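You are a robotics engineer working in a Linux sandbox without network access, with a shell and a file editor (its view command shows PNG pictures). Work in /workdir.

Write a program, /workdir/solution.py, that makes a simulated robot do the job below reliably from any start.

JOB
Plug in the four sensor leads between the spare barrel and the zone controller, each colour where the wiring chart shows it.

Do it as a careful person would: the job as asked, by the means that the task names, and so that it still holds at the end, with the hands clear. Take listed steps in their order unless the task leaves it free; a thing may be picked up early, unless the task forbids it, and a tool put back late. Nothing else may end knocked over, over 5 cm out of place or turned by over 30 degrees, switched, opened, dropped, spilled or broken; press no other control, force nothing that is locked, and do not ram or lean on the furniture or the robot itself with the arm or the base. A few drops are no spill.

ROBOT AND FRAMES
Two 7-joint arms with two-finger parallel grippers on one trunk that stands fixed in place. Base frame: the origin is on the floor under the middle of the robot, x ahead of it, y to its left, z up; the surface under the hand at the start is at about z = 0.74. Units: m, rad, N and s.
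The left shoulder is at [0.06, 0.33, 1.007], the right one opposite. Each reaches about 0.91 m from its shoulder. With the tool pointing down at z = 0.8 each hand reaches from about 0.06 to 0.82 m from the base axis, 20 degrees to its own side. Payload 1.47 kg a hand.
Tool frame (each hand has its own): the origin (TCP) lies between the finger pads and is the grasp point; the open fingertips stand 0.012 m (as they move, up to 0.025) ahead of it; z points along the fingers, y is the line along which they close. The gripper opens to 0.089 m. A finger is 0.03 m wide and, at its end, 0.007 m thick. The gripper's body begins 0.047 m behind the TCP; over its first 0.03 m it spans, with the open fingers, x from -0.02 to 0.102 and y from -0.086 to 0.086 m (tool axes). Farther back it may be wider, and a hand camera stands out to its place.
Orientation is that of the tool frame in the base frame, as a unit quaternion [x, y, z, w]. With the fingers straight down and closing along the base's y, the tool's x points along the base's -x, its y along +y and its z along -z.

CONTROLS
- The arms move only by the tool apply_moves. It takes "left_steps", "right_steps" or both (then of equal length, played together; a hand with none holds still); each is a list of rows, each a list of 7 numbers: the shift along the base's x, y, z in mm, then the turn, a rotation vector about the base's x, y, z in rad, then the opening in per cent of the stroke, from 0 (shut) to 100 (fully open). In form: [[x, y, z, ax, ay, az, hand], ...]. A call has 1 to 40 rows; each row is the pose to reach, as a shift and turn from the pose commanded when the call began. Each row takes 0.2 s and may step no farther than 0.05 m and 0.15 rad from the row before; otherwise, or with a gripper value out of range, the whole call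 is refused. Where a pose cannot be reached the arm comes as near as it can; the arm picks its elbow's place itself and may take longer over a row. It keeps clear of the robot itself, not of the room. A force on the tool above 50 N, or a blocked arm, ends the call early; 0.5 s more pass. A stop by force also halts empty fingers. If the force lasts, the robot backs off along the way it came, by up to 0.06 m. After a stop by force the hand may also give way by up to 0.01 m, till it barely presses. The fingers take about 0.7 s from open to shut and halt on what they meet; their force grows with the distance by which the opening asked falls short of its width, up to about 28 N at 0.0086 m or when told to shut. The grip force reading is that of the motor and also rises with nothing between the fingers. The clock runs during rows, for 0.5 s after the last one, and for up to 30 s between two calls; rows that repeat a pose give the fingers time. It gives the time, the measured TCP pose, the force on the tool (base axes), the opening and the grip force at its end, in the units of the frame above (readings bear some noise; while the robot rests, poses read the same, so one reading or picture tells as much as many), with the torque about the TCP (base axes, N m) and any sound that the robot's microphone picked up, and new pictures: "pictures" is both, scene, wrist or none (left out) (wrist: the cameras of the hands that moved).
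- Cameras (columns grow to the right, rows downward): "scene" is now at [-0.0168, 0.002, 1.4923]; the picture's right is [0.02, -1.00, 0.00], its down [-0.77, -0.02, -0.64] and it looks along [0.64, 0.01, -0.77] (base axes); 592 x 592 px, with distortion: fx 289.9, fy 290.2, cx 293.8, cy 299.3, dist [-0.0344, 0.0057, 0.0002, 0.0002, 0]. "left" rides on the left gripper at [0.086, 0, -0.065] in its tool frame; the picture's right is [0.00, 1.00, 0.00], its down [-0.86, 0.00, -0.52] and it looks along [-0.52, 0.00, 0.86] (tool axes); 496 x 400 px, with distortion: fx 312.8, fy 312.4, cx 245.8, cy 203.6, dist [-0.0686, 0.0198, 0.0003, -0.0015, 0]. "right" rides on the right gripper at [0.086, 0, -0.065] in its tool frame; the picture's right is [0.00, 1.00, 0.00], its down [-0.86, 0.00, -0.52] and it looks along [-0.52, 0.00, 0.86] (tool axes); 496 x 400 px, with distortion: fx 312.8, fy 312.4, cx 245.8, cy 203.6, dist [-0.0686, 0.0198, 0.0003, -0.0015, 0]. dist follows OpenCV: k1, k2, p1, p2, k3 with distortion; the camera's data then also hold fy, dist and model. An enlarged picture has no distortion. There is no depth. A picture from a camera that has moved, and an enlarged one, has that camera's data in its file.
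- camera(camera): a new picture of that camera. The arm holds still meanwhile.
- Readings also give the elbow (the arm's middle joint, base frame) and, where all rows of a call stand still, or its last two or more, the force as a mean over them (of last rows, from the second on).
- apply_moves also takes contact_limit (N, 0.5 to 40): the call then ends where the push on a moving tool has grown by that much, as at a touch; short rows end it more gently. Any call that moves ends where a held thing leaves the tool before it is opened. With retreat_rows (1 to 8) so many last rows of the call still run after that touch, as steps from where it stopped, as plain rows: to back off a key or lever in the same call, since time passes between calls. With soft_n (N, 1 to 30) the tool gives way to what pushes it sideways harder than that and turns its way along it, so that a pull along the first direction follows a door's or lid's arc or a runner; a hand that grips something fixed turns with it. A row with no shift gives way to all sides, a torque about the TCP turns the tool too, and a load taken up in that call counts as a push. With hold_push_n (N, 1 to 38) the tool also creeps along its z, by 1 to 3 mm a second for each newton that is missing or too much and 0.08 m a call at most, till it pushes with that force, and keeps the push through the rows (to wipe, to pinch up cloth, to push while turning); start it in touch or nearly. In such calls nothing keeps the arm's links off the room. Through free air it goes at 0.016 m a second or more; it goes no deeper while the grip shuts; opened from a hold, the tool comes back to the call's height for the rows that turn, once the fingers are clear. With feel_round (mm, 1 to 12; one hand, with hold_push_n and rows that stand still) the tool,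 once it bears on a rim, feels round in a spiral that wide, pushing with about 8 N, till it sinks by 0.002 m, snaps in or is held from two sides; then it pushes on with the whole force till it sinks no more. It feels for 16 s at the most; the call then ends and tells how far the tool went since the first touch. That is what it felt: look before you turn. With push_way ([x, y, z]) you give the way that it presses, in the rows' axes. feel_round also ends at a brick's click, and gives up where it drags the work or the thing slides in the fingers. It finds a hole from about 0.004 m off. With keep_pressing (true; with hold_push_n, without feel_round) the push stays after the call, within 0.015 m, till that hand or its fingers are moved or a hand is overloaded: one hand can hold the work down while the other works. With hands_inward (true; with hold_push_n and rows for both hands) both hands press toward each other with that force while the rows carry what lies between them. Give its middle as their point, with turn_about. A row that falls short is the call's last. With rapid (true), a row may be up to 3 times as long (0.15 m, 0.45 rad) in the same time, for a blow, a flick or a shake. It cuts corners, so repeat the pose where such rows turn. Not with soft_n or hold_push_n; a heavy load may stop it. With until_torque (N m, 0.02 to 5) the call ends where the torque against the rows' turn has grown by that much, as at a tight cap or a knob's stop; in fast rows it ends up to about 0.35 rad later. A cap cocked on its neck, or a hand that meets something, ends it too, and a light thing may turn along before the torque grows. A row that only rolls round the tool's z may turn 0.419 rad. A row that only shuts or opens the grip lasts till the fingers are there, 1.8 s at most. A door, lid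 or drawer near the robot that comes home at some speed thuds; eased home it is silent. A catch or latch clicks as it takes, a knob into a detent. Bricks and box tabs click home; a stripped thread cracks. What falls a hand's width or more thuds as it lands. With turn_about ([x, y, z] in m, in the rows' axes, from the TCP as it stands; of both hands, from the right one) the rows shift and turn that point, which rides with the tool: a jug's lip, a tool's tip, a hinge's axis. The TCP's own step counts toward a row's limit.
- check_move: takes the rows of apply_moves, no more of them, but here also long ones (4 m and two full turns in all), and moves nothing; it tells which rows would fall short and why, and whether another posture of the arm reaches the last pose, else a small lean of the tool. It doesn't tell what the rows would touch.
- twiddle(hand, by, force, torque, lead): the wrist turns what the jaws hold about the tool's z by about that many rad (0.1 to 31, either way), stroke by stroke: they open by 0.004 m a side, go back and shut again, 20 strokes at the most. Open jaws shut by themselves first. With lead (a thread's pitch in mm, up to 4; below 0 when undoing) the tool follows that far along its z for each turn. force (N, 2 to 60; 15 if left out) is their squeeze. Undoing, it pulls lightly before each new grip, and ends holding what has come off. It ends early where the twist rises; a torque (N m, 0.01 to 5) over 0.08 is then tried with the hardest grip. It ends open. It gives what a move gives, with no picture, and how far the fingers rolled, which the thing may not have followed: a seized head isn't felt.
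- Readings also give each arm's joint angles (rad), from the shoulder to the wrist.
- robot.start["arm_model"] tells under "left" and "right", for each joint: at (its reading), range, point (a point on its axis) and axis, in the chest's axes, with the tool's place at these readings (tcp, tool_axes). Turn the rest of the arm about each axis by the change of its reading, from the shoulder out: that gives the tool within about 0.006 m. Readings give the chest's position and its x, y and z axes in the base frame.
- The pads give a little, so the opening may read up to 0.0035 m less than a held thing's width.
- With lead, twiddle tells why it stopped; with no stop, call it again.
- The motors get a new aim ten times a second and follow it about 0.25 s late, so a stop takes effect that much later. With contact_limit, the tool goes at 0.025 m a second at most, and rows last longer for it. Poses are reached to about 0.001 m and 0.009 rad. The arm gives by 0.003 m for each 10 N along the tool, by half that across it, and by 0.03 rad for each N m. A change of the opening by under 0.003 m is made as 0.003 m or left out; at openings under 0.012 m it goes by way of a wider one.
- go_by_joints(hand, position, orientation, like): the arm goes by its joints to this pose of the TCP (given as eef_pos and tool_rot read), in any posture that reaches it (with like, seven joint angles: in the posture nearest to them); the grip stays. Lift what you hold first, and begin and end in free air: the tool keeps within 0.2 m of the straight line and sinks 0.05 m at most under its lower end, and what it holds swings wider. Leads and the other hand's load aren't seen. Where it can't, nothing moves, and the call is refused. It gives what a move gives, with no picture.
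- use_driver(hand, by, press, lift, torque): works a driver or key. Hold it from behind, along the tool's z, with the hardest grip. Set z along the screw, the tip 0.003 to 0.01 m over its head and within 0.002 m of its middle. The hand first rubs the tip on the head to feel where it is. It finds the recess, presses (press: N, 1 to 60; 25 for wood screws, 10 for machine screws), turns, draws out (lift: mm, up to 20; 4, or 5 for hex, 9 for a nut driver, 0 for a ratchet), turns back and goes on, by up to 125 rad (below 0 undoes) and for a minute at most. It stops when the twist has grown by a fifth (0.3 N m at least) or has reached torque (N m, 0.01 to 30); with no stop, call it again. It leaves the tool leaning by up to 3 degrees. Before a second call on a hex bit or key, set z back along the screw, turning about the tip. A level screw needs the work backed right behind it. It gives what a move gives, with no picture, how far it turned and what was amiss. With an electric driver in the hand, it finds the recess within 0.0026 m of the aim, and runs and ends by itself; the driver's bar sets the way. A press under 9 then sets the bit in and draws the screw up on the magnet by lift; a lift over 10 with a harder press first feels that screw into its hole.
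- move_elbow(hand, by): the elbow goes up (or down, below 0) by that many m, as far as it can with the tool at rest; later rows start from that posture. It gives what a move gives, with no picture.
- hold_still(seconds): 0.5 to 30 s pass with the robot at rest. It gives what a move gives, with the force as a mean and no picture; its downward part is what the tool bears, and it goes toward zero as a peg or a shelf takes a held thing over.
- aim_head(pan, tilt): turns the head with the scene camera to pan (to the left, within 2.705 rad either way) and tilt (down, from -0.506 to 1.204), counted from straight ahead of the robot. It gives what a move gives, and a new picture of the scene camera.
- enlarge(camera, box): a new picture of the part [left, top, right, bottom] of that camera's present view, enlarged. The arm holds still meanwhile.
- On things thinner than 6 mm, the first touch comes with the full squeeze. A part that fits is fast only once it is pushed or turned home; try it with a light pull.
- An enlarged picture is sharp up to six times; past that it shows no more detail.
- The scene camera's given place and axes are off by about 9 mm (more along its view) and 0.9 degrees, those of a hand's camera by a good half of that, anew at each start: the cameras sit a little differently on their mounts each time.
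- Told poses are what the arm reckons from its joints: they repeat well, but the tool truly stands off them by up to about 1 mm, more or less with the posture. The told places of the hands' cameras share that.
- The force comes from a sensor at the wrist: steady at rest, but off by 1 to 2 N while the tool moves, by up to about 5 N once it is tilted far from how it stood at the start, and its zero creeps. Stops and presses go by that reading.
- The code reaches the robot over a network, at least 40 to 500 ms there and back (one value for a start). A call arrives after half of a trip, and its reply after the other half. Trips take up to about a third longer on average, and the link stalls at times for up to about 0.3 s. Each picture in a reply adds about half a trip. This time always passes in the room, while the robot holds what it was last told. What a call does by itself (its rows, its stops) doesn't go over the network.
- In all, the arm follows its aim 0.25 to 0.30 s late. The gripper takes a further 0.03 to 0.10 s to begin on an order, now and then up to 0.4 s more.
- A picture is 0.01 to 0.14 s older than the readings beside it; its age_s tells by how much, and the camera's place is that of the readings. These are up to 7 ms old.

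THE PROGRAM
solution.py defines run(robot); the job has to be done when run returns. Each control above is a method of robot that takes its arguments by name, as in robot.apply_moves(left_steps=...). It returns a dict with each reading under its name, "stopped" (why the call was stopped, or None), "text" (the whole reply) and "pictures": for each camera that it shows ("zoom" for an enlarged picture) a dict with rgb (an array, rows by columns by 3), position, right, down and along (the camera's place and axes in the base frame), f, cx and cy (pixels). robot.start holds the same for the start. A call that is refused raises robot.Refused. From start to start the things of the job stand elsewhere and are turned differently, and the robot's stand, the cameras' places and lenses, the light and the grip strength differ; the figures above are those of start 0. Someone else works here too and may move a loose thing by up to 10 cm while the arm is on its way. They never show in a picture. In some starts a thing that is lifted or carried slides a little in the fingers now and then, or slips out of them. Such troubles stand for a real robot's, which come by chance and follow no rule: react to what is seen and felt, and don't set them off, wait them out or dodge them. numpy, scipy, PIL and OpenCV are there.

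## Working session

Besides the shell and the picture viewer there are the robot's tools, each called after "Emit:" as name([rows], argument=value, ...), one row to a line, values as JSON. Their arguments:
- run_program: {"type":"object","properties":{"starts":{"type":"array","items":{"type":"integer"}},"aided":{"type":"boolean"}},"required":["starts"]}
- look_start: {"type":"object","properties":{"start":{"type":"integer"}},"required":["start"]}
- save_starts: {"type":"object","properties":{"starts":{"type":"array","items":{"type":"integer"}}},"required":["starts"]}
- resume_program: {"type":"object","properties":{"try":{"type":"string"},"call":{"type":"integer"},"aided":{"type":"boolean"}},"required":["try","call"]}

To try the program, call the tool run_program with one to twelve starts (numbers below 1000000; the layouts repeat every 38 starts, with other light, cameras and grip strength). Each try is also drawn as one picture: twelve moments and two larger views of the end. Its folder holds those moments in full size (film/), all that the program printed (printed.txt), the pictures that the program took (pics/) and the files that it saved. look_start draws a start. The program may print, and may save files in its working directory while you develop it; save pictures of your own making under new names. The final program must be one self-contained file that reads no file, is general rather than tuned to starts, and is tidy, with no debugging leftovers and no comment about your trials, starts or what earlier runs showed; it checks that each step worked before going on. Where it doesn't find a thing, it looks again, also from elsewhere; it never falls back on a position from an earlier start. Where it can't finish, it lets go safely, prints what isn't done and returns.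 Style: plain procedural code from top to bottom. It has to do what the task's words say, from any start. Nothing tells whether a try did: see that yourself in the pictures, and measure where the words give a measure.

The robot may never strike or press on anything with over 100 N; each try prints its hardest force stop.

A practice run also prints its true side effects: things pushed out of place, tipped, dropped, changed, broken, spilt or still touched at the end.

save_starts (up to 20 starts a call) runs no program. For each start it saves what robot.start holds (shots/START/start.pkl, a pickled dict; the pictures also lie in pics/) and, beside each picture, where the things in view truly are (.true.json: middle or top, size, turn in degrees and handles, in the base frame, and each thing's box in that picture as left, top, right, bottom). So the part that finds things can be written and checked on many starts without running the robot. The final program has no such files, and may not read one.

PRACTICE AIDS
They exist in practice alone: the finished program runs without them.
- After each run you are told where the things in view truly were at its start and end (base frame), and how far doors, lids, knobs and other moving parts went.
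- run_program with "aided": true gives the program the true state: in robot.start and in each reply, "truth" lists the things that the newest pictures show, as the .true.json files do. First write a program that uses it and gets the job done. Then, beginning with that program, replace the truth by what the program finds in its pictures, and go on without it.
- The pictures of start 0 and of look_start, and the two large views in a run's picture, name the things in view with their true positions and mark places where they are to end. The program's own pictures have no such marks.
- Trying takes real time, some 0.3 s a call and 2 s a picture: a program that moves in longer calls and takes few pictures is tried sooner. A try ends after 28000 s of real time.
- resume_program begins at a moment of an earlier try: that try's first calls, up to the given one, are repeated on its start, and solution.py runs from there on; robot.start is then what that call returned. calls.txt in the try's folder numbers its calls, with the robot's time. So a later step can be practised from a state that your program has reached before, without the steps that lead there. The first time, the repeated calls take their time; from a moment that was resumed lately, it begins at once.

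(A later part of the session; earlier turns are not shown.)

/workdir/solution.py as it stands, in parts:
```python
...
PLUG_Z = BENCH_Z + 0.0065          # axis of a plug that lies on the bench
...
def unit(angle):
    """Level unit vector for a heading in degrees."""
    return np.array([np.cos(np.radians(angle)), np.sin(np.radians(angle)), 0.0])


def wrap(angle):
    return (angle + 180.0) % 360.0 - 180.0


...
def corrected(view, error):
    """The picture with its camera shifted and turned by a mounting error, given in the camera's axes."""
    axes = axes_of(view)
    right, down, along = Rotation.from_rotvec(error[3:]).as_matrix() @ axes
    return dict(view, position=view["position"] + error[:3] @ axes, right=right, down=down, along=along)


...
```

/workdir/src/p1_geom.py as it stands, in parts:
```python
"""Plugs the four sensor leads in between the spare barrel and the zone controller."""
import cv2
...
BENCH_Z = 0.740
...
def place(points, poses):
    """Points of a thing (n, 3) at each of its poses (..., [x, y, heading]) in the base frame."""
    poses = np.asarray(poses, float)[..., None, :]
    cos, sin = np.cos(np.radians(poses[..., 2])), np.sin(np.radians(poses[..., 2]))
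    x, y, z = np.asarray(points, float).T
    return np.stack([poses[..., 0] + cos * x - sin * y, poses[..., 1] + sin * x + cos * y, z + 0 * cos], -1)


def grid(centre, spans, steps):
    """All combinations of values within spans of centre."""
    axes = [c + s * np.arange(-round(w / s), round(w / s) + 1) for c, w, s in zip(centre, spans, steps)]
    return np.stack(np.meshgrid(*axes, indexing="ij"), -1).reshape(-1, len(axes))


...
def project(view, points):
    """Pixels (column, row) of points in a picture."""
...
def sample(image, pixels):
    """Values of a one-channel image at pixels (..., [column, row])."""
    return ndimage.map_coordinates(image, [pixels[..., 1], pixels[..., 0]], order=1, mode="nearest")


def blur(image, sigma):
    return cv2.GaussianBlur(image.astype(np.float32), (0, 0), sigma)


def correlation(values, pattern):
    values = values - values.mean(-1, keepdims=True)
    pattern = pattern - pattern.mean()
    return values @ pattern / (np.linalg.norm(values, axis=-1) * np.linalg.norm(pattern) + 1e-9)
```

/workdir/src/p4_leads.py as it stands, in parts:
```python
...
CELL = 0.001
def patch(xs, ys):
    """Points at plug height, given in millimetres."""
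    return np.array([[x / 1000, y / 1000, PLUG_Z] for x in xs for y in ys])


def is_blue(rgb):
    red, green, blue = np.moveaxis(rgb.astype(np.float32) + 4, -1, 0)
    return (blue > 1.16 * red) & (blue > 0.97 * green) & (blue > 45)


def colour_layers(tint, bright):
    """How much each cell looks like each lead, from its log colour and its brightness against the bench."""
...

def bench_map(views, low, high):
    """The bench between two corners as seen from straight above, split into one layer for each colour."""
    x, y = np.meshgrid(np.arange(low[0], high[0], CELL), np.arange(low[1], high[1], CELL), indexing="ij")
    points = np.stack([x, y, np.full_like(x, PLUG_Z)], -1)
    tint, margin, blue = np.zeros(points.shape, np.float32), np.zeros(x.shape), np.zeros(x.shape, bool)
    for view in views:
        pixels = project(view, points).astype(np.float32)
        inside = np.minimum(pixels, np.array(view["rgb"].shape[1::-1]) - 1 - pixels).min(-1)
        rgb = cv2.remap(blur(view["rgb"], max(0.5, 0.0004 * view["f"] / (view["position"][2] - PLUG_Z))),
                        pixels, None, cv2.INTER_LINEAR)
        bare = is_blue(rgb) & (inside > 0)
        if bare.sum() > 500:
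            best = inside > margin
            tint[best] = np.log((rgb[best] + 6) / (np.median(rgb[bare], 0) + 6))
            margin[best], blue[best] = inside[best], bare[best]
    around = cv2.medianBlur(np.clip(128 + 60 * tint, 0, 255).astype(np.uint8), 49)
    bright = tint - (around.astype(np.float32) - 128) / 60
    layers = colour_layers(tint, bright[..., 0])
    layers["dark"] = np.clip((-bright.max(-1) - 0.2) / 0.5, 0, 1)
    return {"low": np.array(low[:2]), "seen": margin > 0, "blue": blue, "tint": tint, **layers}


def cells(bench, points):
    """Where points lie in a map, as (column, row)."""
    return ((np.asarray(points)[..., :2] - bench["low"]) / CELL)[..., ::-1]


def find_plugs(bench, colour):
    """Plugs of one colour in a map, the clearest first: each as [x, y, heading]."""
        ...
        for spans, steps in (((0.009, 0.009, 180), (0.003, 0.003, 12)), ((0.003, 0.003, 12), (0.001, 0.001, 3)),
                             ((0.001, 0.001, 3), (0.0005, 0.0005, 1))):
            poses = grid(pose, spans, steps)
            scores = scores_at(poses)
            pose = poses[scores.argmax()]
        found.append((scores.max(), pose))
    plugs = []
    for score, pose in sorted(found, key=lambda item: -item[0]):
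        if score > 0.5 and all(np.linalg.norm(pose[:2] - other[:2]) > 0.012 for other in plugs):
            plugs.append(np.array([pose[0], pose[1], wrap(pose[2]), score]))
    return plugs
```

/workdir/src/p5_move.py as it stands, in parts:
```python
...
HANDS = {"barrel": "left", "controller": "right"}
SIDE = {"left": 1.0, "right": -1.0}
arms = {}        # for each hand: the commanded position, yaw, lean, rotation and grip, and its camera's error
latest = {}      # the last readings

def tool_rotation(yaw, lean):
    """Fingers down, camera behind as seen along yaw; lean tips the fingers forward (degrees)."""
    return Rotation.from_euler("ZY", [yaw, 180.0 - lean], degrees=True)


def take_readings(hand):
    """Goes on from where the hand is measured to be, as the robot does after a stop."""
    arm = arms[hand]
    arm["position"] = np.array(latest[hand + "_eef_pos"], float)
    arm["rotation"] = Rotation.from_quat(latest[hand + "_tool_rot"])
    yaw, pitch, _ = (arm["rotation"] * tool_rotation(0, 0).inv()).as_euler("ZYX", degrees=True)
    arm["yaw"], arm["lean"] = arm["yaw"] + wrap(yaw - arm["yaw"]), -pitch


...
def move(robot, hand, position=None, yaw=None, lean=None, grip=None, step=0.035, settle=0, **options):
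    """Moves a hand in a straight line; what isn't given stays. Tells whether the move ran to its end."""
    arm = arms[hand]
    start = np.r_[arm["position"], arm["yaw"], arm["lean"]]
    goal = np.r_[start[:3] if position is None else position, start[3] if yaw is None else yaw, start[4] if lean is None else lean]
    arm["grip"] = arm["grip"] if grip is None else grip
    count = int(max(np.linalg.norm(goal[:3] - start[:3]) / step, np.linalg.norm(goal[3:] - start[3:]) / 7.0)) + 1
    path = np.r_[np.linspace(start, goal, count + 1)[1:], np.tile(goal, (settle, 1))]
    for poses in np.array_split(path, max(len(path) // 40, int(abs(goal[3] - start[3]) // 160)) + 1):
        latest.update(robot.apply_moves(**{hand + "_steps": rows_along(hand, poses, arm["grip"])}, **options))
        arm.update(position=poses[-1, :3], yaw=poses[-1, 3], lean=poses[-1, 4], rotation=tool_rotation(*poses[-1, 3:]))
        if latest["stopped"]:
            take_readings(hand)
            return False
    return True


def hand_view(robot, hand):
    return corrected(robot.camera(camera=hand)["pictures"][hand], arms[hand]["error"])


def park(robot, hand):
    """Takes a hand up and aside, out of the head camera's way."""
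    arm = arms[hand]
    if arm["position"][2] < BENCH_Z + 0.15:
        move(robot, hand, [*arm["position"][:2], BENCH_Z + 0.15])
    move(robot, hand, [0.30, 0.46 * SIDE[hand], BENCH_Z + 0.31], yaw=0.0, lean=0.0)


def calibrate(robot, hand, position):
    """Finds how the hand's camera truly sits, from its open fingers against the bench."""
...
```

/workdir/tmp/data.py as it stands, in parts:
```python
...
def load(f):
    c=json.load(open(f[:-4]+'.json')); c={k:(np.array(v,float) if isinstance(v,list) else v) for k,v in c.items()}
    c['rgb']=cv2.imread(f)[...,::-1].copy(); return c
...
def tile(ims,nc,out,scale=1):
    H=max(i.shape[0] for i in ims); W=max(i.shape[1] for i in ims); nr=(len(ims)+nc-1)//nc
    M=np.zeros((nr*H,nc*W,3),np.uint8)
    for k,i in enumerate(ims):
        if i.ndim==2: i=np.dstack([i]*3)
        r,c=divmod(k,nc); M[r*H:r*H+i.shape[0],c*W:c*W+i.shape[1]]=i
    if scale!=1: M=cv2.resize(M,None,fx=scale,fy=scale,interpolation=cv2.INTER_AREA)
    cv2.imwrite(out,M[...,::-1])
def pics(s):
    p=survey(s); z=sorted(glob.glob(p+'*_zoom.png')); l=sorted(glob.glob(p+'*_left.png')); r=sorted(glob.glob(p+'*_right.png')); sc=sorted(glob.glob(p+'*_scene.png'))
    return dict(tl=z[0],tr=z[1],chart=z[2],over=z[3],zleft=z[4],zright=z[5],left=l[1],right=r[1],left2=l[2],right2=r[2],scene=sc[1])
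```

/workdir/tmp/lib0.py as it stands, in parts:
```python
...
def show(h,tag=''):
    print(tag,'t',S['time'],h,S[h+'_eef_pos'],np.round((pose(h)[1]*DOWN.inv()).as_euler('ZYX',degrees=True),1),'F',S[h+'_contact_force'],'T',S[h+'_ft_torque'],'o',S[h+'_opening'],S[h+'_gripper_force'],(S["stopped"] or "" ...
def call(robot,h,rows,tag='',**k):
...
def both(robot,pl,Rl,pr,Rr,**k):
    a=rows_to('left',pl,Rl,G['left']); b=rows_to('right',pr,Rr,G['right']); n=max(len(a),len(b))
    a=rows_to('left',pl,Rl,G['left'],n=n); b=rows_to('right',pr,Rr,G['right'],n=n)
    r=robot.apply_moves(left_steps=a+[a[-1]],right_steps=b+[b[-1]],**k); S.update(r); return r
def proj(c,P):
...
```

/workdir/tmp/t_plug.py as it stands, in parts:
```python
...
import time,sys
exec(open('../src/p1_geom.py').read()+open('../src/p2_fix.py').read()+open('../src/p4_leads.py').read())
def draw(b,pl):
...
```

View /workdir/tmp/a.png

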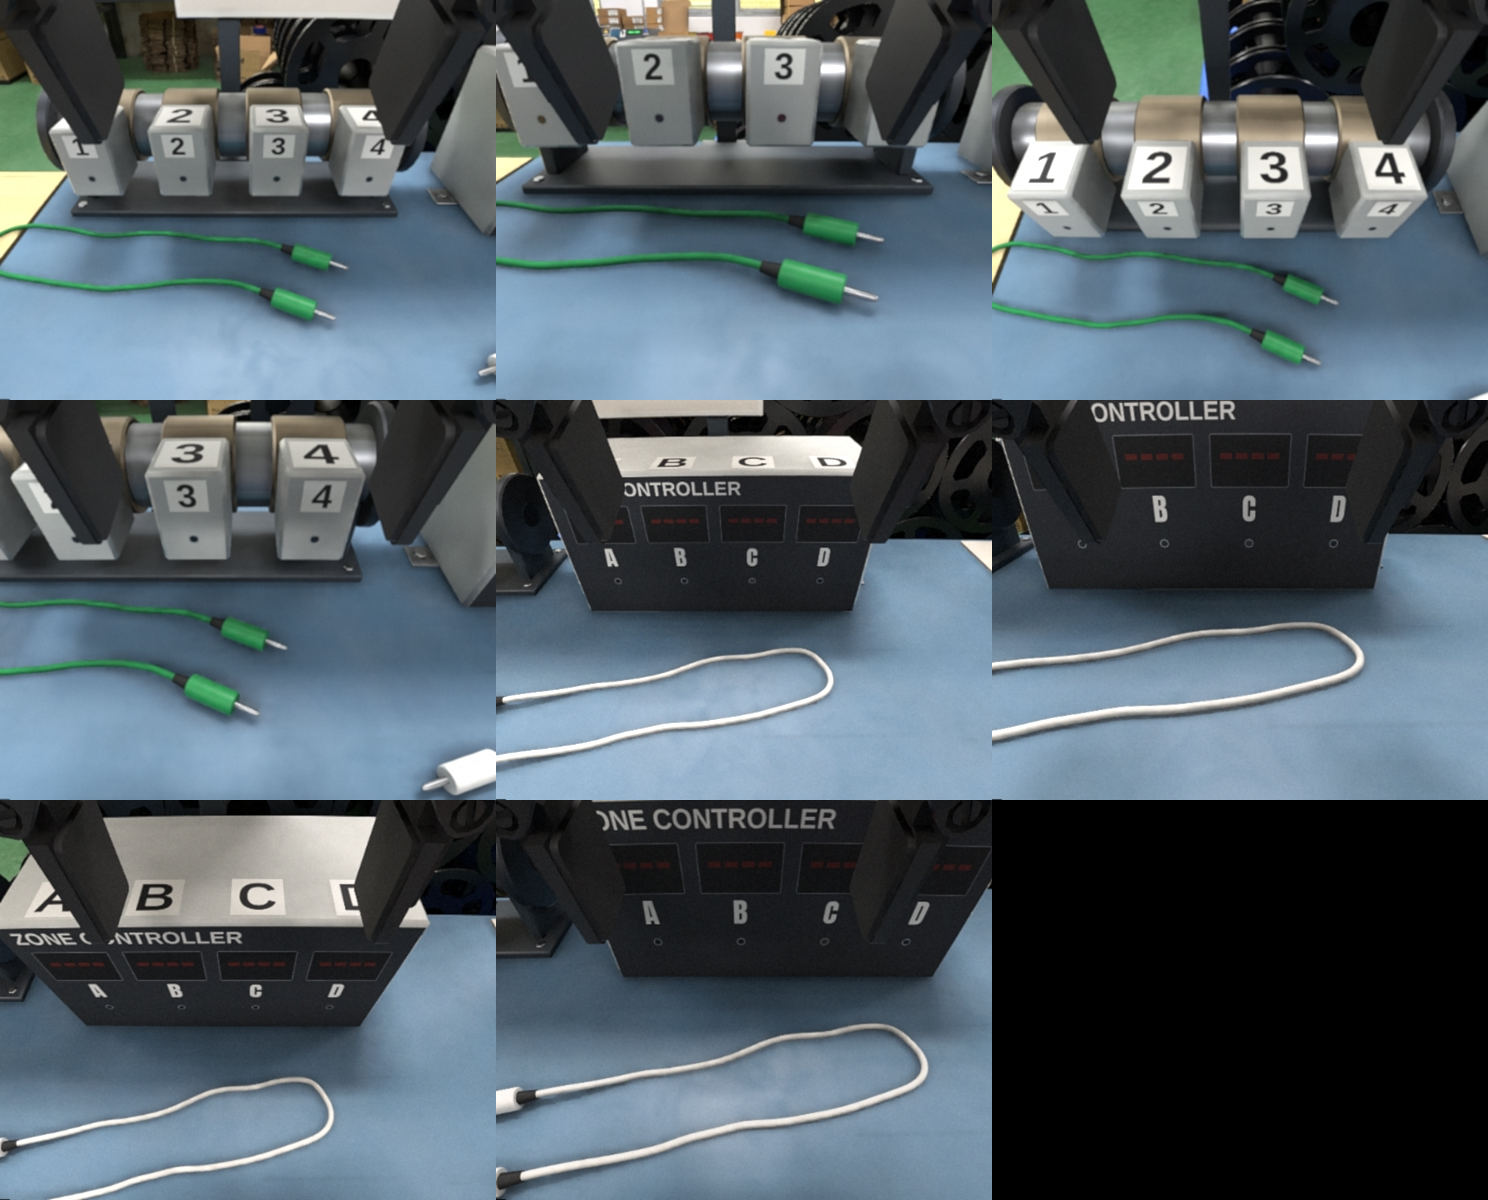

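```bash
cd /workdir/tmp; cat > t_tri.py <<'EOF'
from data import *
exec(open('../src/p1_geom.py').read())
np.set_printoptions(precision=4,suppress=True)
V=pickle.load(open('../runs/012_start0/views.pkl','rb'))
def snap(v,x,y,ring):
    g=v['rgb'].mean(2); u=np.array([495-x,399-y],float); G=grid(u,(3,3),(.1,.1))
    if ring:
        r=v['f']*.0023/np.linalg.norm(v['position']-[.66,v['position'][1],.778]); s=blur(g,r*.9)-blur(g,r*2.5); return G[sample(s,G).argmax()]
    return G[sample(blur(g,2.5),G).argmin()]
def tri(h,obs,sn=None):
    U=[(V[h,k],snap(V[h,k],x,y,sn) if sn is not None else np.array([495-x,399-y])) for k,x,y in obs]
    r=least_squares(lambda P:np.concatenate([project(v,P)-u for v,u in U]),[.68,.1,.78]); return r.x,abs(r.fun).max().round(1)
for o in ([(0,92,179),(1,45,120),(2,75,228)],[(0,183,179),(1,163,118),(2,176,228)],[(0,277,179),(1,286,118),(2,279,229),(3,194,139)],[(0,368,180),(2,380,229),(3,314,140)]): print('barrel hole',*tri('left',o,False))
for o in ([(0,122,181),(1,90,144),(2,109,207),(3,162,142)],[(0,188,181),(1,172,143),(2,182,207),(3,245,141)],[(0,256,181),(1,257,143),(2,255,207),(3,329,141)],[(0,324,181),(1,342,144),(2,329,207),(3,410,142)]): print('ctrl hole',*tri('right',o,True))
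for n,o in dict(tl=[(3,150,71),(1,251,38),(2,242,189)],tr=[(3,227,71),(1,320,38),(2,319,190)],bl=[(3,160,160),(1,251,146),(2,250,236)],br=[(3,229,160),(1,321,146),(2,308,237)],back=[(3,157,38),(2,250,146),(0,252,105)],pl=[(0,73,216),(1,28,193)],pr=[(0,397,216),(1,436,193),(3,362,181)],band=[(0,249,88),(2,245,95),(3,155,15)]).items(): print(n,*tri('left',o))
for n,o in dict(bl=[(0,96,210),(1,58,189),(2,86,226),(3,128,176)],br=[(0,357,211),(1,381,189),(2,360,226),(3,437,177)],tr=[(2,430,127),(0,385,78)],back=[(0,355,37),(2,360,18)]).items(): print(n,*tri('right',o))
EOF
python t_tri.py
```

```text
barrel hole [0.6588 0.2929 0.8019] 0.7
barrel hole [0.6596 0.2276 0.8014] 0.5
barrel hole [0.6594 0.1619 0.8013] 0.7
barrel hole [0.66   0.0958 0.801 ] 0.2
ctrl hole [ 0.6597 -0.0603  0.7765] 1.6
ctrl hole [ 0.6582 -0.118   0.7785] 1.4
ctrl hole [ 0.6588 -0.1758  0.7777] 0.6
ctrl hole [ 0.6587 -0.2337  0.7777] 1.0
tl [0.6661 0.1808 0.8384] 6.7
tr [0.6651 0.1433 0.8389] 5.3
bl [0.6598 0.1811 0.7858] 3.6
br [0.6597 0.1414 0.7858] 2.3
back [0.6932 0.1797 0.8419] 1.2
pl [0.6845 0.3401 0.7417] 0.0
pr [0.6873 0.0468 0.7403] 0.9
band [0.7336 0.1854 0.8413] 6.9
bl [ 0.6603 -0.0259  0.7419] 0.8
br [ 0.66   -0.2703  0.7416] 1.2
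tr [ 0.6606 -0.269   0.8657] 5.9
back [ 0.7727 -0.2618  0.8658] 12.6
```

```bash
cd /workdir/src
sed -i '/^SOCKET_Z/d' p1_geom.py
cat > p2_fix.py <<'EOF'
# ---------------------------------------------------------------- barrel, controller and chart
# A fixture's frame: origin on the floor under the middle of its row of sockets, x into the sockets.

SOCKETS = {"barrel": "1234", "controller": "ABCD"}
PITCH = {"barrel": 0.066, "controller": 0.058}
SOCKET_Z = {"barrel": BENCH_Z + 0.062, "controller": BENCH_Z + 0.038}
HALF_WIDTH = {"barrel": 0.147, "controller": 0.123}
COLOURS = ("red", "yellow", "green", "white")


def socket_points(fixture):
    return np.array([[0.0, (1.5 - k) * PITCH[fixture], SOCKET_Z[fixture]] for k in range(4)])


def fixture_pattern(fixture):
    """Points on the fixture's front and top, and about how bright each is."""
    points, shades = [], []
    for y in np.arange(-HALF_WIDTH[fixture] + 0.003, HALF_WIDTH[fixture], 0.006):
        side = min(abs(y - socket_points(fixture)[:, 1]))
        if fixture == "controller":
            spots = [(0, z, 0.0 if side < 0.024 and 0.074 < z < 0.102 else 0.15) for z in np.arange(0.004, 0.112, 0.008)]
            spots += [(x, 0.125, 1.0 if side < 0.017 and 0.01 < x < 0.038 else 0.8) for x in np.arange(0.004, 0.06, 0.008)]
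            spots += [(-0.005, 0.0, 0.45), (-0.012, 0.0, 0.45)]
        else:
            spots = [(0, z, 0.75 if side < 0.02 else 0.2) for z in np.arange(0.05, 0.1, 0.008)]
            spots += [(x, 0.102, 0.95 if side < 0.02 else 0.3) for x in np.arange(0.004, 0.033, 0.008)]
            spots += [(0.027, 0.003, 0.15), (0.031, 0.008, 0.15), (0.02, 0.0, 0.45), (0.012, 0.0, 0.45)]
        points += [[x, y, BENCH_Z + z] for x, z, _ in spots]
        shades += [shade for _, _, shade in spots]
    return np.array(points), np.array(shades)


def find_fixture(view, fixture):
    """Rough pose of a fixture in the head camera's picture, and how well it matches."""
    points, shades = fixture_pattern(fixture)
    grey = blur(view["rgb"].mean(2), view["f"] * 0.003)
    pose = [0.58, 0.0, 0.0]
    for spans, steps in (((0.22, 0.45, 0), (0.008, 0.008, 1)), ((0.012, 0.012, 12), (0.002, 0.002, 2))):
        poses = grid(pose, spans, steps)
        scores = correlation(sample(grey, project(view, place(points, poses))), shades)
        pose = poses[scores.argmax()]
    return pose, scores.max()


def find_sockets(view, fixture, pose):
    """Exact pose of a fixture from its four holes in a hand camera's picture, and how well they match."""
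    radii = np.repeat([0.0009, 0.0023, 0.004, 0.0058], 8)
    turn = np.arange(32) * np.pi / 4 + np.repeat(np.arange(4), 8) * np.pi / 8
    rings = np.stack([0 * radii, radii * np.cos(turn), radii * np.sin(turn)], -1)
    shades = np.repeat([0.3, 1.0, 0.0, 0.0] if fixture == "controller" else [0.0, 0.4, 1.0, 1.0], 8)
    points = (socket_points(fixture)[:, None] + rings).reshape(-1, 3)
    grey, best = blur(view["rgb"].mean(2), 0.6), np.r_[pose, 0.0]
    for spans, steps in (((0.045, 0.04, 4, 0), (0.0015, 0.001, 1, 1)), ((0.004, 0.001, 1, 0.003), (0.0005, 0.0005, 0.25, 0.0005))):
        poses = grid(best, spans, steps)
        scores = np.concatenate([
            correlation(sample(grey, project(view, place(points, part[:, :3]) + part[:, None, 3:] * [0, 0, 1])).reshape(-1, 4, 32),
                        shades).mean(1) for part in np.array_split(poses, 8)])
        best = poses[scores.argmax()]
    return best[:3], scores.max()


def glyph_shape(mask):
    x, y, width, height = cv2.boundingRect(mask)
    return blur(cv2.resize(mask[y:y + height, x:x + width].astype(np.float32), (16, 24), interpolation=cv2.INTER_AREA), 1.0).ravel()


def read_glyphs(masks, names):
    """Which of the names each glyph shows; every name occurs once."""
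    match = [[correlation(glyph_shape(mask), glyph_shape(cv2.putText(
        np.zeros((140, 140), np.uint8), name, (20, 110), cv2.FONT_HERSHEY_SIMPLEX, 4, 1, 18))) for name in names] for mask in masks]
    rows, columns = linear_sum_assignment(match, maximize=True)
    return columns, np.array(match)[rows, columns].min()


def read_chart(view, middle):
    """For each colour the socket (0 to 3) on the barrel and on the controller; None if the chart isn't legible."""
    z, y = np.meshgrid(np.arange(0.25, -0.25, -0.001), np.arange(0.35, -0.35, -0.001), indexing="ij")
    pixels = project(view, middle + np.stack([0 * y, y, z], -1)).astype(np.float32)
    sheet = cv2.remap(view["rgb"], pixels, None, cv2.INTER_LINEAR).astype(np.float32)
    light = blur(sheet.max(2), 0.8)
    paper = cv2.morphologyEx(light, cv2.MORPH_CLOSE, np.ones((25, 25)))
    ink = cv2.morphologyEx(np.uint8((light < 0.5 * paper) & (paper > 0.55 * np.percentile(light, 90))), cv2.MORPH_OPEN, np.ones((3, 3)))
    count, labels, boxes, centres = cv2.connectedComponentsWithStats(ink)
    glyphs = []
    for k in range(1, count):
        left, top, width, height = boxes[k, :4]
        around = np.s_[max(top - 5, 0):top + height + 5, max(left - 9, 0):left + width + 9]
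        own = labels[around] == k
        if 22 < height < 48 and 5 < width < height and np.mean(light[around][~own] < 0.55 * paper[around].max()) < 0.07:
            glyphs.append(k)
    columns = [sorted((j for j in glyphs if abs(centres[j, 0] - centres[k, 0]) < 20), key=lambda j: centres[j, 1]) for k in glyphs]
    columns = sorted({tuple(column) for column in columns if len(column) == 4}, key=lambda column: centres[column[0], 0])
    if len(columns) != 2:
        return None
    (digits, digit_match), (letters, letter_match) = [
        read_glyphs([np.uint8(labels == k) for k in column], names) for column, names in zip(columns, SOCKETS.values())]
    bars = []
    for start, end in zip(centres[list(columns[0])], centres[list(columns[1])]):
        line = np.linspace(start, end, 41)[8:-8]
        strips = np.log(np.array([[np.median(sample(sheet[..., c], line + [0, dz])) for c in range(3)] for dz in range(-6, 7)]) + 6)
        strips = strips - np.log(np.median(sheet[light > 0.9 * np.percentile(light, 90)], 0) + 6)
        tints = -np.diff(strips)
        bars.append(tints[np.linalg.norm(tints, axis=1).argmax()])
    wanted = np.array([[1.4, 0.0], [0.2, 1.2], [-1.1, 0.5], [0.0, 0.0]])
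    rows = linear_sum_assignment(np.linalg.norm(wanted[:, None] - np.array(bars), axis=2))[1]
    if min(digit_match, letter_match) < 0.3:
        return None
    return {colour: {"barrel": int(digits[row]), "controller": int(letters[row])} for colour, row in zip(COLOURS, rows)}


EOF
sed -i '/^COLOURS = /d' p4_leads.py
cd ../tmp; cat > t_fix.py <<'EOF'
from data import *
import time
src=open('../src/p1_geom.py').read()+open('../src/p2_fix.py').read()
exec(src.replace("    if len(columns) != 2:","    DBG.update(locals())\n    if len(columns) != 2:").replace("    if min(digit_match","    DBG.update(locals())\n    if min(digit_match"))
V=pickle.load(open('../runs/012_start0/views.pkl','rb')); DBG={}
for h,f,p in (('left','barrel',[.68,.18,2]),('right','controller',[.64,-.12,-2])):
    t=time.time(); print(find_sockets(V[h,0],f,p),time.time()-t)
for s in range(24):
    v=load(pics(s)['scene']); t=time.time()
    (a,sa),(b,sb)=find_fixture(v,'barrel'),find_fixture(v,'controller'); DBG.clear()
    ch=read_chart(load(pics(s)['chart']),np.r_[(a+b)[:2]/2+[.19,0],.98])
    print(s,round(sa,2),round(sb,2),'rel',(a-b).round(3),ch and ' '.join(f"{c[0]}{d['barrel']+1}{'ABCD'[d['controller']]}" for c,d in ch.items()),len(DBG['glyphs']),np.round([DBG.get('digit_match',0),DBG.get('letter_match',0)],2))
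print(np.round(DBG.get('bars',0),2))
tile([DBG['sheet'].astype(np.uint8),DBG['ink']*255],2,'a.png')
EOF
python t_fix.py
```

```text
(array([0.66 , 0.195, 0.   ]), np.float64(0.9831029436690987)) 0.6836655139923096
(array([ 0.6595, -0.1475,  0.    ]), np.float64(0.8264906060788859)) 0.6434662342071533
0 0.86 0.93 rel [-0.004  0.342  0.   ] None 0 [0 0]
1 0.84 0.94 rel [-0.002  0.344  0.   ] None 7 [0 0]
2 0.84 0.94 rel [0.    0.338 0.   ] None 0 [0 0]
3 0.72 0.95 rel [-0.002  0.266  0.   ] None 6 [0 0]
4 0.8 0.93 rel [-0.006  0.344  0.   ] None 4 [0 0]
5 0.79 0.91 rel [-0.004  0.35   2.   ] r1B y2A g3D w4C 8 [0.5 0.5]
6 0.76 0.91 rel [-0.012  0.338 -2.   ] r1B y2A g3D w4C 8 [0.49 0.54]
7 0.82 0.94 rel [0.   0.34 0.  ] None 0 [0 0]
8 0.78 0.93 rel [0.006 0.342 2.   ] None 0 [0 0]
9 0.77 0.92 rel [-0.006  0.338 -2.   ] None 3 [0 0]
10 0.82 0.93 rel [-0.002  0.338  0.   ] None 5 [0 0]
11 0.75 0.93 rel [-0.004  0.324  0.   ] None 0 [0 0]
12 0.72 0.91 rel [-0.008  0.344  2.   ] None 0 [0 0]
13 0.79 0.94 rel [-0.004  0.334 -2.   ] None 0 [0 0]
14 0.79 0.93 rel [-0.006  0.338  0.   ] None 0 [0 0]
15 0.82 0.94 rel [-0.002  0.334  0.   ] None 0 [0 0]
16 0.82 0.92 rel [-0.008  0.344  0.   ] None 0 [0 0]
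17 0.78 0.92 rel [-0.008  0.346  2.   ] None 7 [0 0]
18 0.79 0.93 rel [-0.014  0.348  0.   ] None 0 [0 0]
19 0.8 0.94 rel [-0.002  0.34   0.   ] None 4 [0 0]
20 0.82 0.94 rel [-0.002  0.346  0.   ] None 4 [0 0]
21 0.79 0.92 rel [-0.004  0.336  0.   ] None 0 [0 0]
22 0.88 0.94 rel [-0.004  0.346  0.   ] None 2 [0 0]
23 0.79 0.93 rel [-0.006  0.334 -2.   ] None 3 [0 0]
0
```

View /workdir/tmp/a.png

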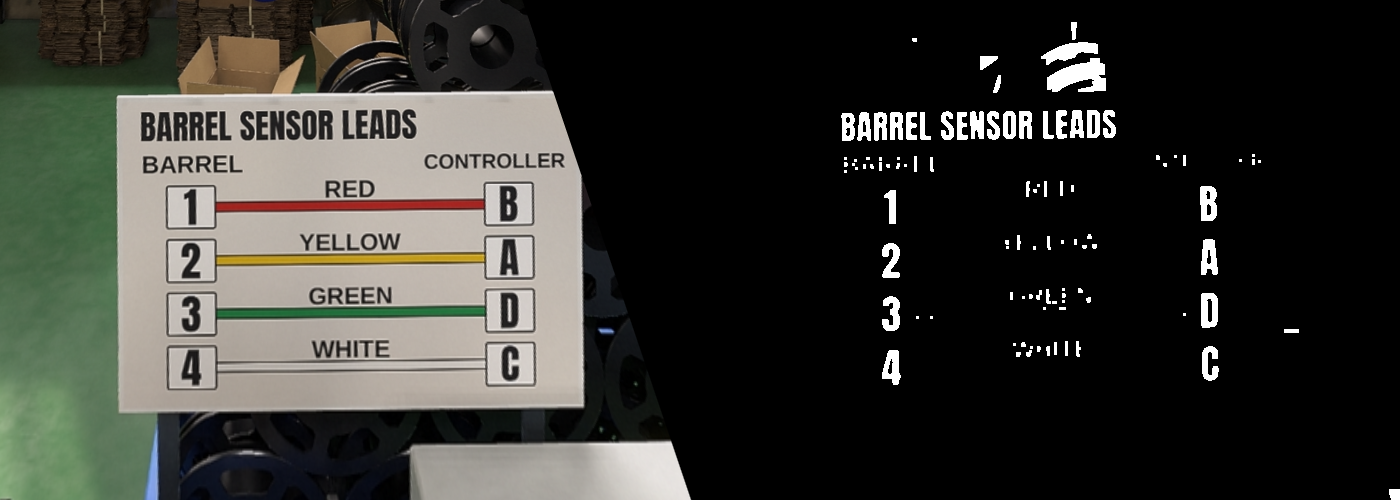

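```bash
cd /workdir/src; python - <<'EOF'
s=open('p2_fix.py').read()
s=s.replace('''        own = labels[around] == k
        if 22 < height < 48 and 5 < width < height and np.mean(light[around][~own] < 0.55 * paper[around].max()) < 0.07:
''','''        if 22 < height < 48 and 5 < width < height and ink[around][labels[around] != k].mean() < 0.03:
''')
s=s.replace('''            spots += [(x, 0.102, 0.95 if side < 0.02 else 0.3) for x in np.arange(0.004, 0.033, 0.008)]
            spots += [(0.027, 0.003, 0.15), (0.031, 0.008, 0.15), (0.02, 0.0, 0.45), (0.012, 0.0, 0.45)]''','''            spots += [(x, 0.102, 0.65 if side < 0.006 else 0.95) for x in np.arange(0.004, 0.033, 0.008) if side < 0.02]
            spots += [(0.07, 0.105, 0.1 if abs(y) > 0.132 else 0.55), (0.055, 0.1, 0.1 if abs(y) > 0.132 else 0.55)]
            spots += [(0.02, 0.0, 0.3), (0.012, 0.0, 0.3)]''')
s=s.replace('''(0, z, 0.75 if side < 0.02 else 0.2)''','''(0, z, 0.65 if side < 0.02 else 0.2)''').replace('''(-0.005, 0.0, 0.45), (-0.012, 0.0, 0.45)''','''(-0.005, 0.0, 0.3), (-0.012, 0.0, 0.3)''')
s=s.replace('''blur(view["rgb"].mean(2), view["f"] * 0.003)''','''blur(view["rgb"].min(2), view["f"] * 0.003)''')
s=s.replace("for spans, steps in (((0.22, 0.45, 0), (0.008, 0.008, 1))","for spans, steps in (((0.22, 0.45, 0), (0.006, 0.006, 1))")
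open('p2_fix.py','w').write(s)
EOF
cd ../tmp; python t_fix.py; python - <<'EOF'
from data import *
exec(open('../src/p1_geom.py').read()+open('../src/p2_fix.py').read())
for s in (3,11,12,23):
    v=load(pics(s)['scene']); p,sc=find_fixture(v,'barrel'); pts,sh=fixture_pattern('barrel'); g=blur(v['rgb'].min(2),.87)
    print(s,[correlation(sample(g,project(v,place(pts,grid(p+[0,d,0],(.012,.012,1),(.002,.002,2))))),sh).max().round(2) for d in (-.066,0,.066)])
EOF
```

```text
(array([0.66 , 0.195, 0.   ]), np.float64(0.9831029436690987)) 0.7144272327423096
(array([ 0.6595, -0.1475,  0.    ]), np.float64(0.8264906060788859)) 0.5986433029174805
0 0.86 0.94 rel [-0.004  0.342  0.   ] r1B y2A g3D w4C 9 [0.53 0.54]
1 0.85 0.94 rel [0.002 0.344 0.   ] r1B y2A g3D w4C 8 [0.51 0.54]
2 0.86 0.95 rel [ 0.002  0.338 -2.   ] r1B y2A g3D w4C 8 [0.47 0.49]
3 0.8 0.95 rel [ 0.     0.332 -2.   ] r1B y2A g3D w4C 8 [0.49 0.53]
4 0.82 0.94 rel [-0.004  0.344  0.   ] r1B y2A g3D w4C 9 [0.56 0.46]
5 0.77 0.91 rel [-0.002  0.35   2.   ] r1B y2A g3D w4C 10 [0.51 0.47]
6 0.79 0.92 rel [-0.01   0.338 -2.   ] r1B y2A g3D w4C 8 [0.49 0.55]
7 0.83 0.95 rel [ 0.004  0.342 -2.   ] r1B y2A g3D w4C 9 [0.6  0.48]
8 0.82 0.94 rel [0.006 0.342 2.   ] r1B y2A g3D w4C 10 [0.6  0.55]
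9 0.81 0.93 rel [-0.004  0.338 -2.   ] r1B y2A g3D w4C 10 [0.48 0.53]
10 0.83 0.94 rel [ 0.     0.342 -2.   ] r1B y2A g3D w4C 10 [0.5  0.46]
11 0.78 0.93 rel [-0.002  0.324 -2.   ] r1B y2A g3D w4C 8 [0.59 0.56]
12 0.73 0.91 rel [-0.006  0.344  2.   ] None 11 [0 0]
13 0.81 0.94 rel [-0.004  0.334 -2.   ] r1B y2A g3D w4C 8 [0.59 0.51]
14 0.83 0.94 rel [-0.006  0.338  0.   ] r1B y2A g3D w4C 9 [0.59 0.49]
15 0.85 0.95 rel [ 0.     0.336 -2.   ] r1B y2A g3D w4C 9 [0.55 0.54]
16 0.82 0.93 rel [-0.008  0.344  0.   ] r1B y2A g3D w4C 10 [0.61 0.54]
17 0.82 0.93 rel [-0.008  0.348  2.   ] r1B y2A g3D w4C 10 [0.5  0.52]
18 0.8 0.94 rel [-0.014  0.346  0.   ] r1B y2A g3D w4C 9 [0.6  0.55]
19 0.83 0.94 rel [-0.002  0.34   0.   ] r1B y2A g3D w4C 9 [0.58 0.55]
20 0.81 0.95 rel [0.    0.346 0.   ] r1B y2A g3D w4C 8 [0.56 0.48]
21 0.82 0.94 rel [-0.002  0.338 -2.   ] r1B y2A g3D w4C 8 [0.46 0.51]
22 0.89 0.95 rel [-0.004  0.346  0.   ] r1B y2A g3D w4C 8 [0.57 0.56]
23 0.82 0.94 rel [-0.004  0.336  0.   ] r1B y2A g3D w4C 8 [0.58 0.55]
[[ 1.36  0.06]
 [ 0.16  1.62]
 [-1.16  0.55]
 [ 0.01  0.02]]
3 [np.float64(0.63), np.float64(0.79), np.float64(0.5)]
11 [np.float64(0.63), np.float64(0.78), np.float64(0.6)]
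12 [np.float64(0.59), np.float64(0.73), np.float64(0.46)]
23 [np.float64(0.66), np.float64(0.82), np.float64(0.6)]
```

```bash
cd /workdir/src; python - <<'EOF'
s=open('p2_fix.py').read()
s=s.replace('''        if 22 < height < 48 and 5 < width < height and ink[around][labels[around] != k].mean() < 0.03:
''','''        beside = labels[around] != k
        if (22 < height < 48 and 5 < width < height and ink[around][beside].mean() < 0.03
                and np.percentile(light[around][beside], 30) > 0.6 * paper[around].max()):
''')
open('p2_fix.py','w').write(s)

s=open('p4_leads.py').read()
a=s.index('def bench_map'); b=s.index('def cells')
s=s[:a]+'''def disc(diameter):
    return cv2.getStructuringElement(cv2.MORPH_ELLIPSE, (diameter, diameter))


def in_frame(points, pose):
    """Level coordinates of points as seen from a pose: ahead, and to the left."""
    offset = np.asarray(points)[..., :2] - pose[:2]
    return offset @ unit(pose[2])[:2], offset @ unit(pose[2] + 90)[:2]


def bench_map(views, low, high):
    """The bench between two corners as seen from straight above, with one layer for each lead."""
    x, y = np.meshgrid(np.arange(low[0], high[0], CELL), np.arange(low[1], high[1], CELL), indexing="ij")
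    points = np.stack([x, y, np.full_like(x, PLUG_Z)], -1)
    tint, margin, blue = np.zeros(points.shape, np.float32), np.zeros(x.shape), np.zeros(x.shape, bool)
    for view in views:
        pixels = project(view, points).astype(np.float32)
        inside = np.minimum(pixels, np.array(view["rgb"].shape[1::-1]) - 1 - pixels).min(-1)
        rgb = cv2.remap(blur(view["rgb"], 0.6), pixels, None, cv2.INTER_LINEAR)
        bare = is_blue(rgb) & (inside > 0)
        if bare.sum() > 500:
            best = inside > margin
            tint[best] = np.log((rgb[best] + 6) / (np.median(rgb[bare], 0) + 6))
            margin[best], blue[best] = inside[best], bare[best]
    hidden = margin <= 0
    for fixture, pose in fixtures.items():
        ahead, left = in_frame(points, pose)
        hidden |= (ahead > FOOT[fixture] - 0.009) & (abs(left) < HALF_WIDTH[fixture] + 0.022)
    tint[hidden] = 0
    around = cv2.medianBlur(np.clip(128 + 60 * tint, 0, 255).astype(np.uint8), 49)
    bright = tint - (around.astype(np.float32) - 128) / 60
    layers = colour_layers(tint, bright[..., 0])
    other = cv2.dilate(cv2.morphologyEx(np.uint8(~blue & ~hidden), cv2.MORPH_OPEN, disc(41)), disc(5)) > 0
    for colour, layer in layers.items():
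        bulky = cv2.dilate(cv2.morphologyEx(np.uint8(layer > 0.3), cv2.MORPH_OPEN, disc(37)), disc(15)) > 0
        layer[bulky | (other & (colour == "white"))] = 0
    return {"low": np.array(low[:2]), "points": points, "blue": blue & ~hidden, "other": np.float32(other), "tint": tint,
            "dark": np.clip((-bright.max(-1) - 0.2) / 0.5, 0, 1), **layers}


'''+s[b:]
s=s.replace('score > 0.5 and','score > 0.8 and')
open('p4_leads.py','w').write(s)

s=open('p2_fix.py').read()
s=s.replace('''COLOURS = ("red",''','''FOOT = {"barrel": 0.026, "controller": 0.0}      # where it begins on the bench, behind the sockets
fixtures = {}    # pose [x, y, heading] of each, once found
COLOURS = ("red",''')
open('p2_fix.py','w').write(s)

s=open('p5_move.py').read()
s=s.replace('''        if latest["stopped"]:
            take''','''        if latest["stopped"] or "out of reach" in latest["text"]:
            take''')
s+='''def head_zoom(robot, wide, points):
    """An enlarged picture of the head camera that takes in these points."""
    pixels = np.clip(project(wide, points), 0, np.array(wide["rgb"].shape[1::-1]) - 1)
    box = [int(v) for v in (*pixels.min(0), *pixels.max(0))]
    return corrected(robot.enlarge(camera="scene", box=box)["pictures"]["zoom"], head["error"])


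def find_station(robot):
    """Finds the barrel and the controller, sets the cameras right and reads the chart. Gives the wiring, or None."""
    for pan, tilt in ((0.0, 0.95), (0.2, 0.85), (-0.2, 0.85)):
        for hand in SIDE:
            park(robot, hand)
        wide = robot.aim_head(pan=pan, tilt=tilt)["pictures"]["scene"]
        rough = {fixture: find_fixture(wide, fixture) for fixture in SOCKETS}
        if min(match for _, match in rough.values()) < 0.6:
            continue
        fixtures.clear()
        for fixture, (pose, _) in rough.items():
            hand = HANDS[fixture]
            for ahead, left in ((-0.24, 0.0), (-0.20, -0.08 * SIDE[hand]), (-0.27, -0.04 * SIDE[hand])):
                if calibrate(robot, hand, place([[ahead, left, BENCH_Z + 0.09]], pose)[0]) > 0.35:
                    break
            for ahead, height in ((-0.107, 0.158), (-0.125, 0.15), (-0.09, 0.17)):
                move(robot, hand, place([[ahead, 0, BENCH_Z + height]], pose)[0], lean=20.0, settle=4)
                exact, match = find_sockets(hand_view(robot, hand), fixture, pose)
                if match > 0.55:
                    fixtures[fixture] = exact
                    break
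            park(robot, hand)
        if len(fixtures) < 2:
            continue
        told, true = [np.array([[*poses[fixture][:2], BENCH_Z + 0.09] for fixture in SOCKETS])
                      for poses in ({name: pose for name, (pose, _) in rough.items()}, fixtures)]
        head["error"] = least_squares(lambda e: np.r_[(project(corrected(wide, e), true) - project(wide, told)).ravel(),
                                                      e / ([0.005] * 3 + [0.01] * 3)], np.zeros(6), x_scale=0.01).x
        head["wide"] = corrected(wide, head["error"])
        chart = np.r_[true.mean(0)[:2], BENCH_Z + 0.24] + 0.19 * unit(fixtures["controller"][2])
        wiring = read_chart(head_zoom(robot, head["wide"], chart + [[0, y, z] for y in (-0.28, 0.28) for z in (-0.2, 0.2)]), chart)
        if wiring:
            return wiring
    return None


'''
s=s.replace('''latest = {} ''','''head = {}        # the head camera's error, and a wide picture from where it now looks
latest = {} ''')
open('p5_move.py','w').write(s)
EOF
cat > p6_act.py <<'EOF'
# ---------------------------------------------------------------- handling plugs

LEAN = 6.0                         # keeps the gripper's body off the controller when a plug is home
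GRIP_BACK = 0.011                  # from the middle of a plug's body back to the TCP
GRIP_Z = BENCH_Z + 0.0270          # fingertips just clear of the bench
HOVER_Z = BENCH_Z + 0.11
PIN_TIP = 0.038                    # from the TCP to the tip of the pin
PIN_LENGTH = 0.014
GAP = 28                           # opening for taking a plug and letting it go, per cent


def shoulder(hand):
    return np.array([0.06, 0.33 * SIDE[hand]])


def wrist_yaw(hand, point, heading):
    """The heading as the one yaw, of those a full turn apart, that this wrist reaches there."""
    away = point[:2] - shoulder(hand)
    middle = np.degrees(np.arctan2(away[1], away[0])) + 175.0 * SIDE[hand]
    return middle + wrap(heading - middle)


def holds_plug(hand):
    return 0.0105 < latest[hand + "_opening"] < 0.015


def take_plug(robot, hand, colour, pose):
    """Looks at a plug from close by, grips it and lifts it. Gives how far its axis is under the TCP, or None."""
    for _ in range(2):
        spot = pose[:2] - GRIP_BACK * unit(pose[2])[:2]
        if not move(robot, hand, [*spot, HOVER_Z], wrist_yaw(hand, spot, pose[2]), LEAN, GAP, settle=3):
            return None
        bench = bench_map([hand_view(robot, hand)], pose[:2] - 0.08, pose[:2] + 0.08)
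        near = [plug for plug in find_plugs(bench, colour)
                if np.linalg.norm(plug[:2] - pose[:2]) < 0.025 and abs(wrap(plug[2] - pose[2])) < 40]
        if not near:
            return None
        seen = min(near, key=lambda plug: np.linalg.norm(plug[:2] - pose[:2]))
        settled = np.linalg.norm(seen[:2] - pose[:2]) < 0.012 and abs(wrap(seen[2] - pose[2])) < 12
        pose = seen
        if settled:
            break
    spot = pose[:2] - (GRIP_BACK + 0.001) * unit(pose[2])[:2]
    yaw = arms[hand]["yaw"] + wrap(pose[2] - arms[hand]["yaw"])
    down = move(robot, hand, [*spot, HOVER_Z - 0.015], yaw)
    down = down and move(robot, hand, [*spot, GRIP_Z + 0.014], step=0.005, contact_limit=6)
    if down:
        move(robot, hand, [*spot, GRIP_Z], step=0.0015, settle=1, contact_limit=2.5)
        move(robot, hand, grip=0)
    drop = latest[hand + "_eef_pos"][2] - PLUG_Z
    move(robot, hand, [*arms[hand]["position"][:2], HOVER_Z], step=0.02)
    if down and holds_plug(hand):
        return drop
    move(robot, hand, grip=GAP)
    return None


def push_along(robot, hand, way, distance, force):
    """Goes slowly along a way till the push has grown by force. Tells whether a snap was heard."""
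    move(robot, hand, arms[hand]["position"] + distance * way, step=0.00101, contact_limit=force)
    return "snap" in latest["text"]


def insert_plug(robot, hand, fixture, socket, drop):
    """Carries the held plug to a socket and pushes it home. Tells whether it went home; it is still held then."""
    pose = fixtures[fixture]
    way = unit(pose[2])
    touch = place(socket_points(fixture), pose)[socket] - PIN_TIP * way + [0, 0, drop]
    move(robot, hand, [*(touch - 0.03 * way)[:2], HOVER_Z], pose[2], step=0.02)
    move(robot, hand, touch - 0.012 * way, step=0.01, settle=1)
    for radius in (5, 9):
        if not holds_plug(hand):
            return False
        move(robot, hand, touch - 0.008 * way, pose[2], LEAN, settle=2)
        push_along(robot, hand, way, 0.02, 3)
        start = arms[hand]["position"]
        latest.update(robot.apply_moves(**{hand + "_steps": [[0.0] * 7] * 2}, hold_push_n=10, feel_round=radius, push_way=way.tolist()))
        take_readings(hand)
        snapped = "snap" in latest["text"]
        if (arms[hand]["position"] - start) @ way > 0.002:
            for force in (18, 26, 34):
                snapped = snapped or push_along(robot, hand, way, 0.01 + force * 0.0005, force)
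            return snapped
    return False


def let_go(robot, hand):
    """Opens the fingers a little and lifts the hand straight off."""
    move(robot, hand, grip=GAP)
    move(robot, hand, [*arms[hand]["position"][:2], max(HOVER_Z, arms[hand]["position"][2] + 0.04)], step=0.015)


EOF
cat > p7_plan.py <<'EOF'
def survey(robot):
    """Takes the hands out of the way and maps the bench with the head camera."""
    for hand in SIDE:
        park(robot, hand)
    face = max(pose[0] for pose in fixtures.values())
    low, high = (face - 0.36, fixtures["controller"][1] - 0.30), (face + 0.03, fixtures["barrel"][1] + 0.27)
    halves = np.linspace(low[1], high[1], 3)
    views = [head_zoom(robot, head["wide"], [[x, y, PLUG_Z] for x in (low[0], high[0]) for y in (a - 0.01, b + 0.01)])
             for a, b in zip(halves, halves[1:])]
    bench = bench_map(views, low, high)
    bench["views"] = views
    return bench


EOF
cat > dev_a.py <<'EOF'
import pickle
LOG=open('log.txt','w')
def log(*a): print(*a,file=LOG,flush=True)
def init(robot):
    latest.update(robot.start); head['error']=np.zeros(6)
    for h in SIDE:
        arms[h]={'yaw':0.0,'grip':100,'error':np.zeros(6)}; take_readings(h)
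def extra(r): return [l[:150] for l in r['text'].split('\n') if not l.startswith(('left_','right_','time','chest','head','left joints','right joints'))]
class Spy:
    def __init__(s,r): s.r=r; s.start=r.start; s.Refused=r.Refused; s.n=0
    def __getattr__(s,k):
        def f(**a):
            r=getattr(s.r,k)(**a); s.n+=1
            if k=='apply_moves':
                h='left' if 'left_steps' in a else 'right'; o={x:v for x,v in a.items() if 'steps' not in x and x!='push_way'}
                if o or extra(r): log('   ',s.n,r['time'],h[0],o,r[h+'_eef_pos'],np.round((Rotation.from_quat(r[h+'_tool_rot'])*tool_rotation(0,0).inv()).as_euler('ZYX',degrees=True),1),'F',r[h+'_contact_force'],'o',r[h+'_opening'],r[h+'_gripper_force'],extra(r))
            return r
        return f
SHOTS=[]
def shot(b,text,marks=()):
    im=np.ascontiguousarray(np.clip(np.exp(b['tint'])*[90,125,160],0,255).astype(np.uint8))
    for p,col in marks:
        q=cells(b,place(patch((0,35),(0,)),p[:3])).astype(int); cv2.arrowedLine(im,tuple(map(int,q[0])),tuple(map(int,q[1])),col,2)
    im=np.ascontiguousarray(im[::-1,::-1]); cv2.putText(im,f'{len(SHOTS)} {text}',(5,im.shape[0]-8),0,.9,(255,255,255),2); SHOTS.append(im)
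    H,W=SHOTS[0].shape[:2]; M=np.zeros((H*((len(SHOTS)+2)//3),W*3,3),np.uint8)
    for k,i in enumerate(SHOTS): M[k//3*H:k//3*H+H,k%3*W:k%3*W+W]=i[:H,:W]
    cv2.imwrite('maps.png',cv2.resize(M,None,fx=.55,fy=.55,interpolation=cv2.INTER_AREA)[...,::-1])
EOF
cat > dev_b.py <<'EOF'
def run(robot):
    robot=Spy(robot); init(robot)
    wiring=find_station(robot); log(wiring,fixtures,head['error'].round(4))
    for colour,first in (('white','barrel'),('yellow','barrel'),('red','controller'),('green','barrel')):
        for fixture in sorted(SOCKETS,key=lambda f:f!=first):
            b=survey(robot); pl=sorted(find_plugs(b,colour)[:2],key=lambda p:-p[0]); hand=HANDS[fixture]
            shot(b,f'{colour} {fixture}',[(p,(255,0,255)) for p in pl[:1]]); log(colour,fixture,np.round(pl,3).tolist())
            if not pl: continue
            d=take_plug(robot,hand,colour,pl[0]); log('drop',d)
            if d is None: continue
            log('inserted',insert_plug(robot,hand,fixture,wiring[colour][fixture],d)); let_go(robot,hand)
    shot(survey(robot),'end')
EOF
cat p?_*.py dev_a.py dev_b.py > ../solution.py
```

```text
(no output)
```

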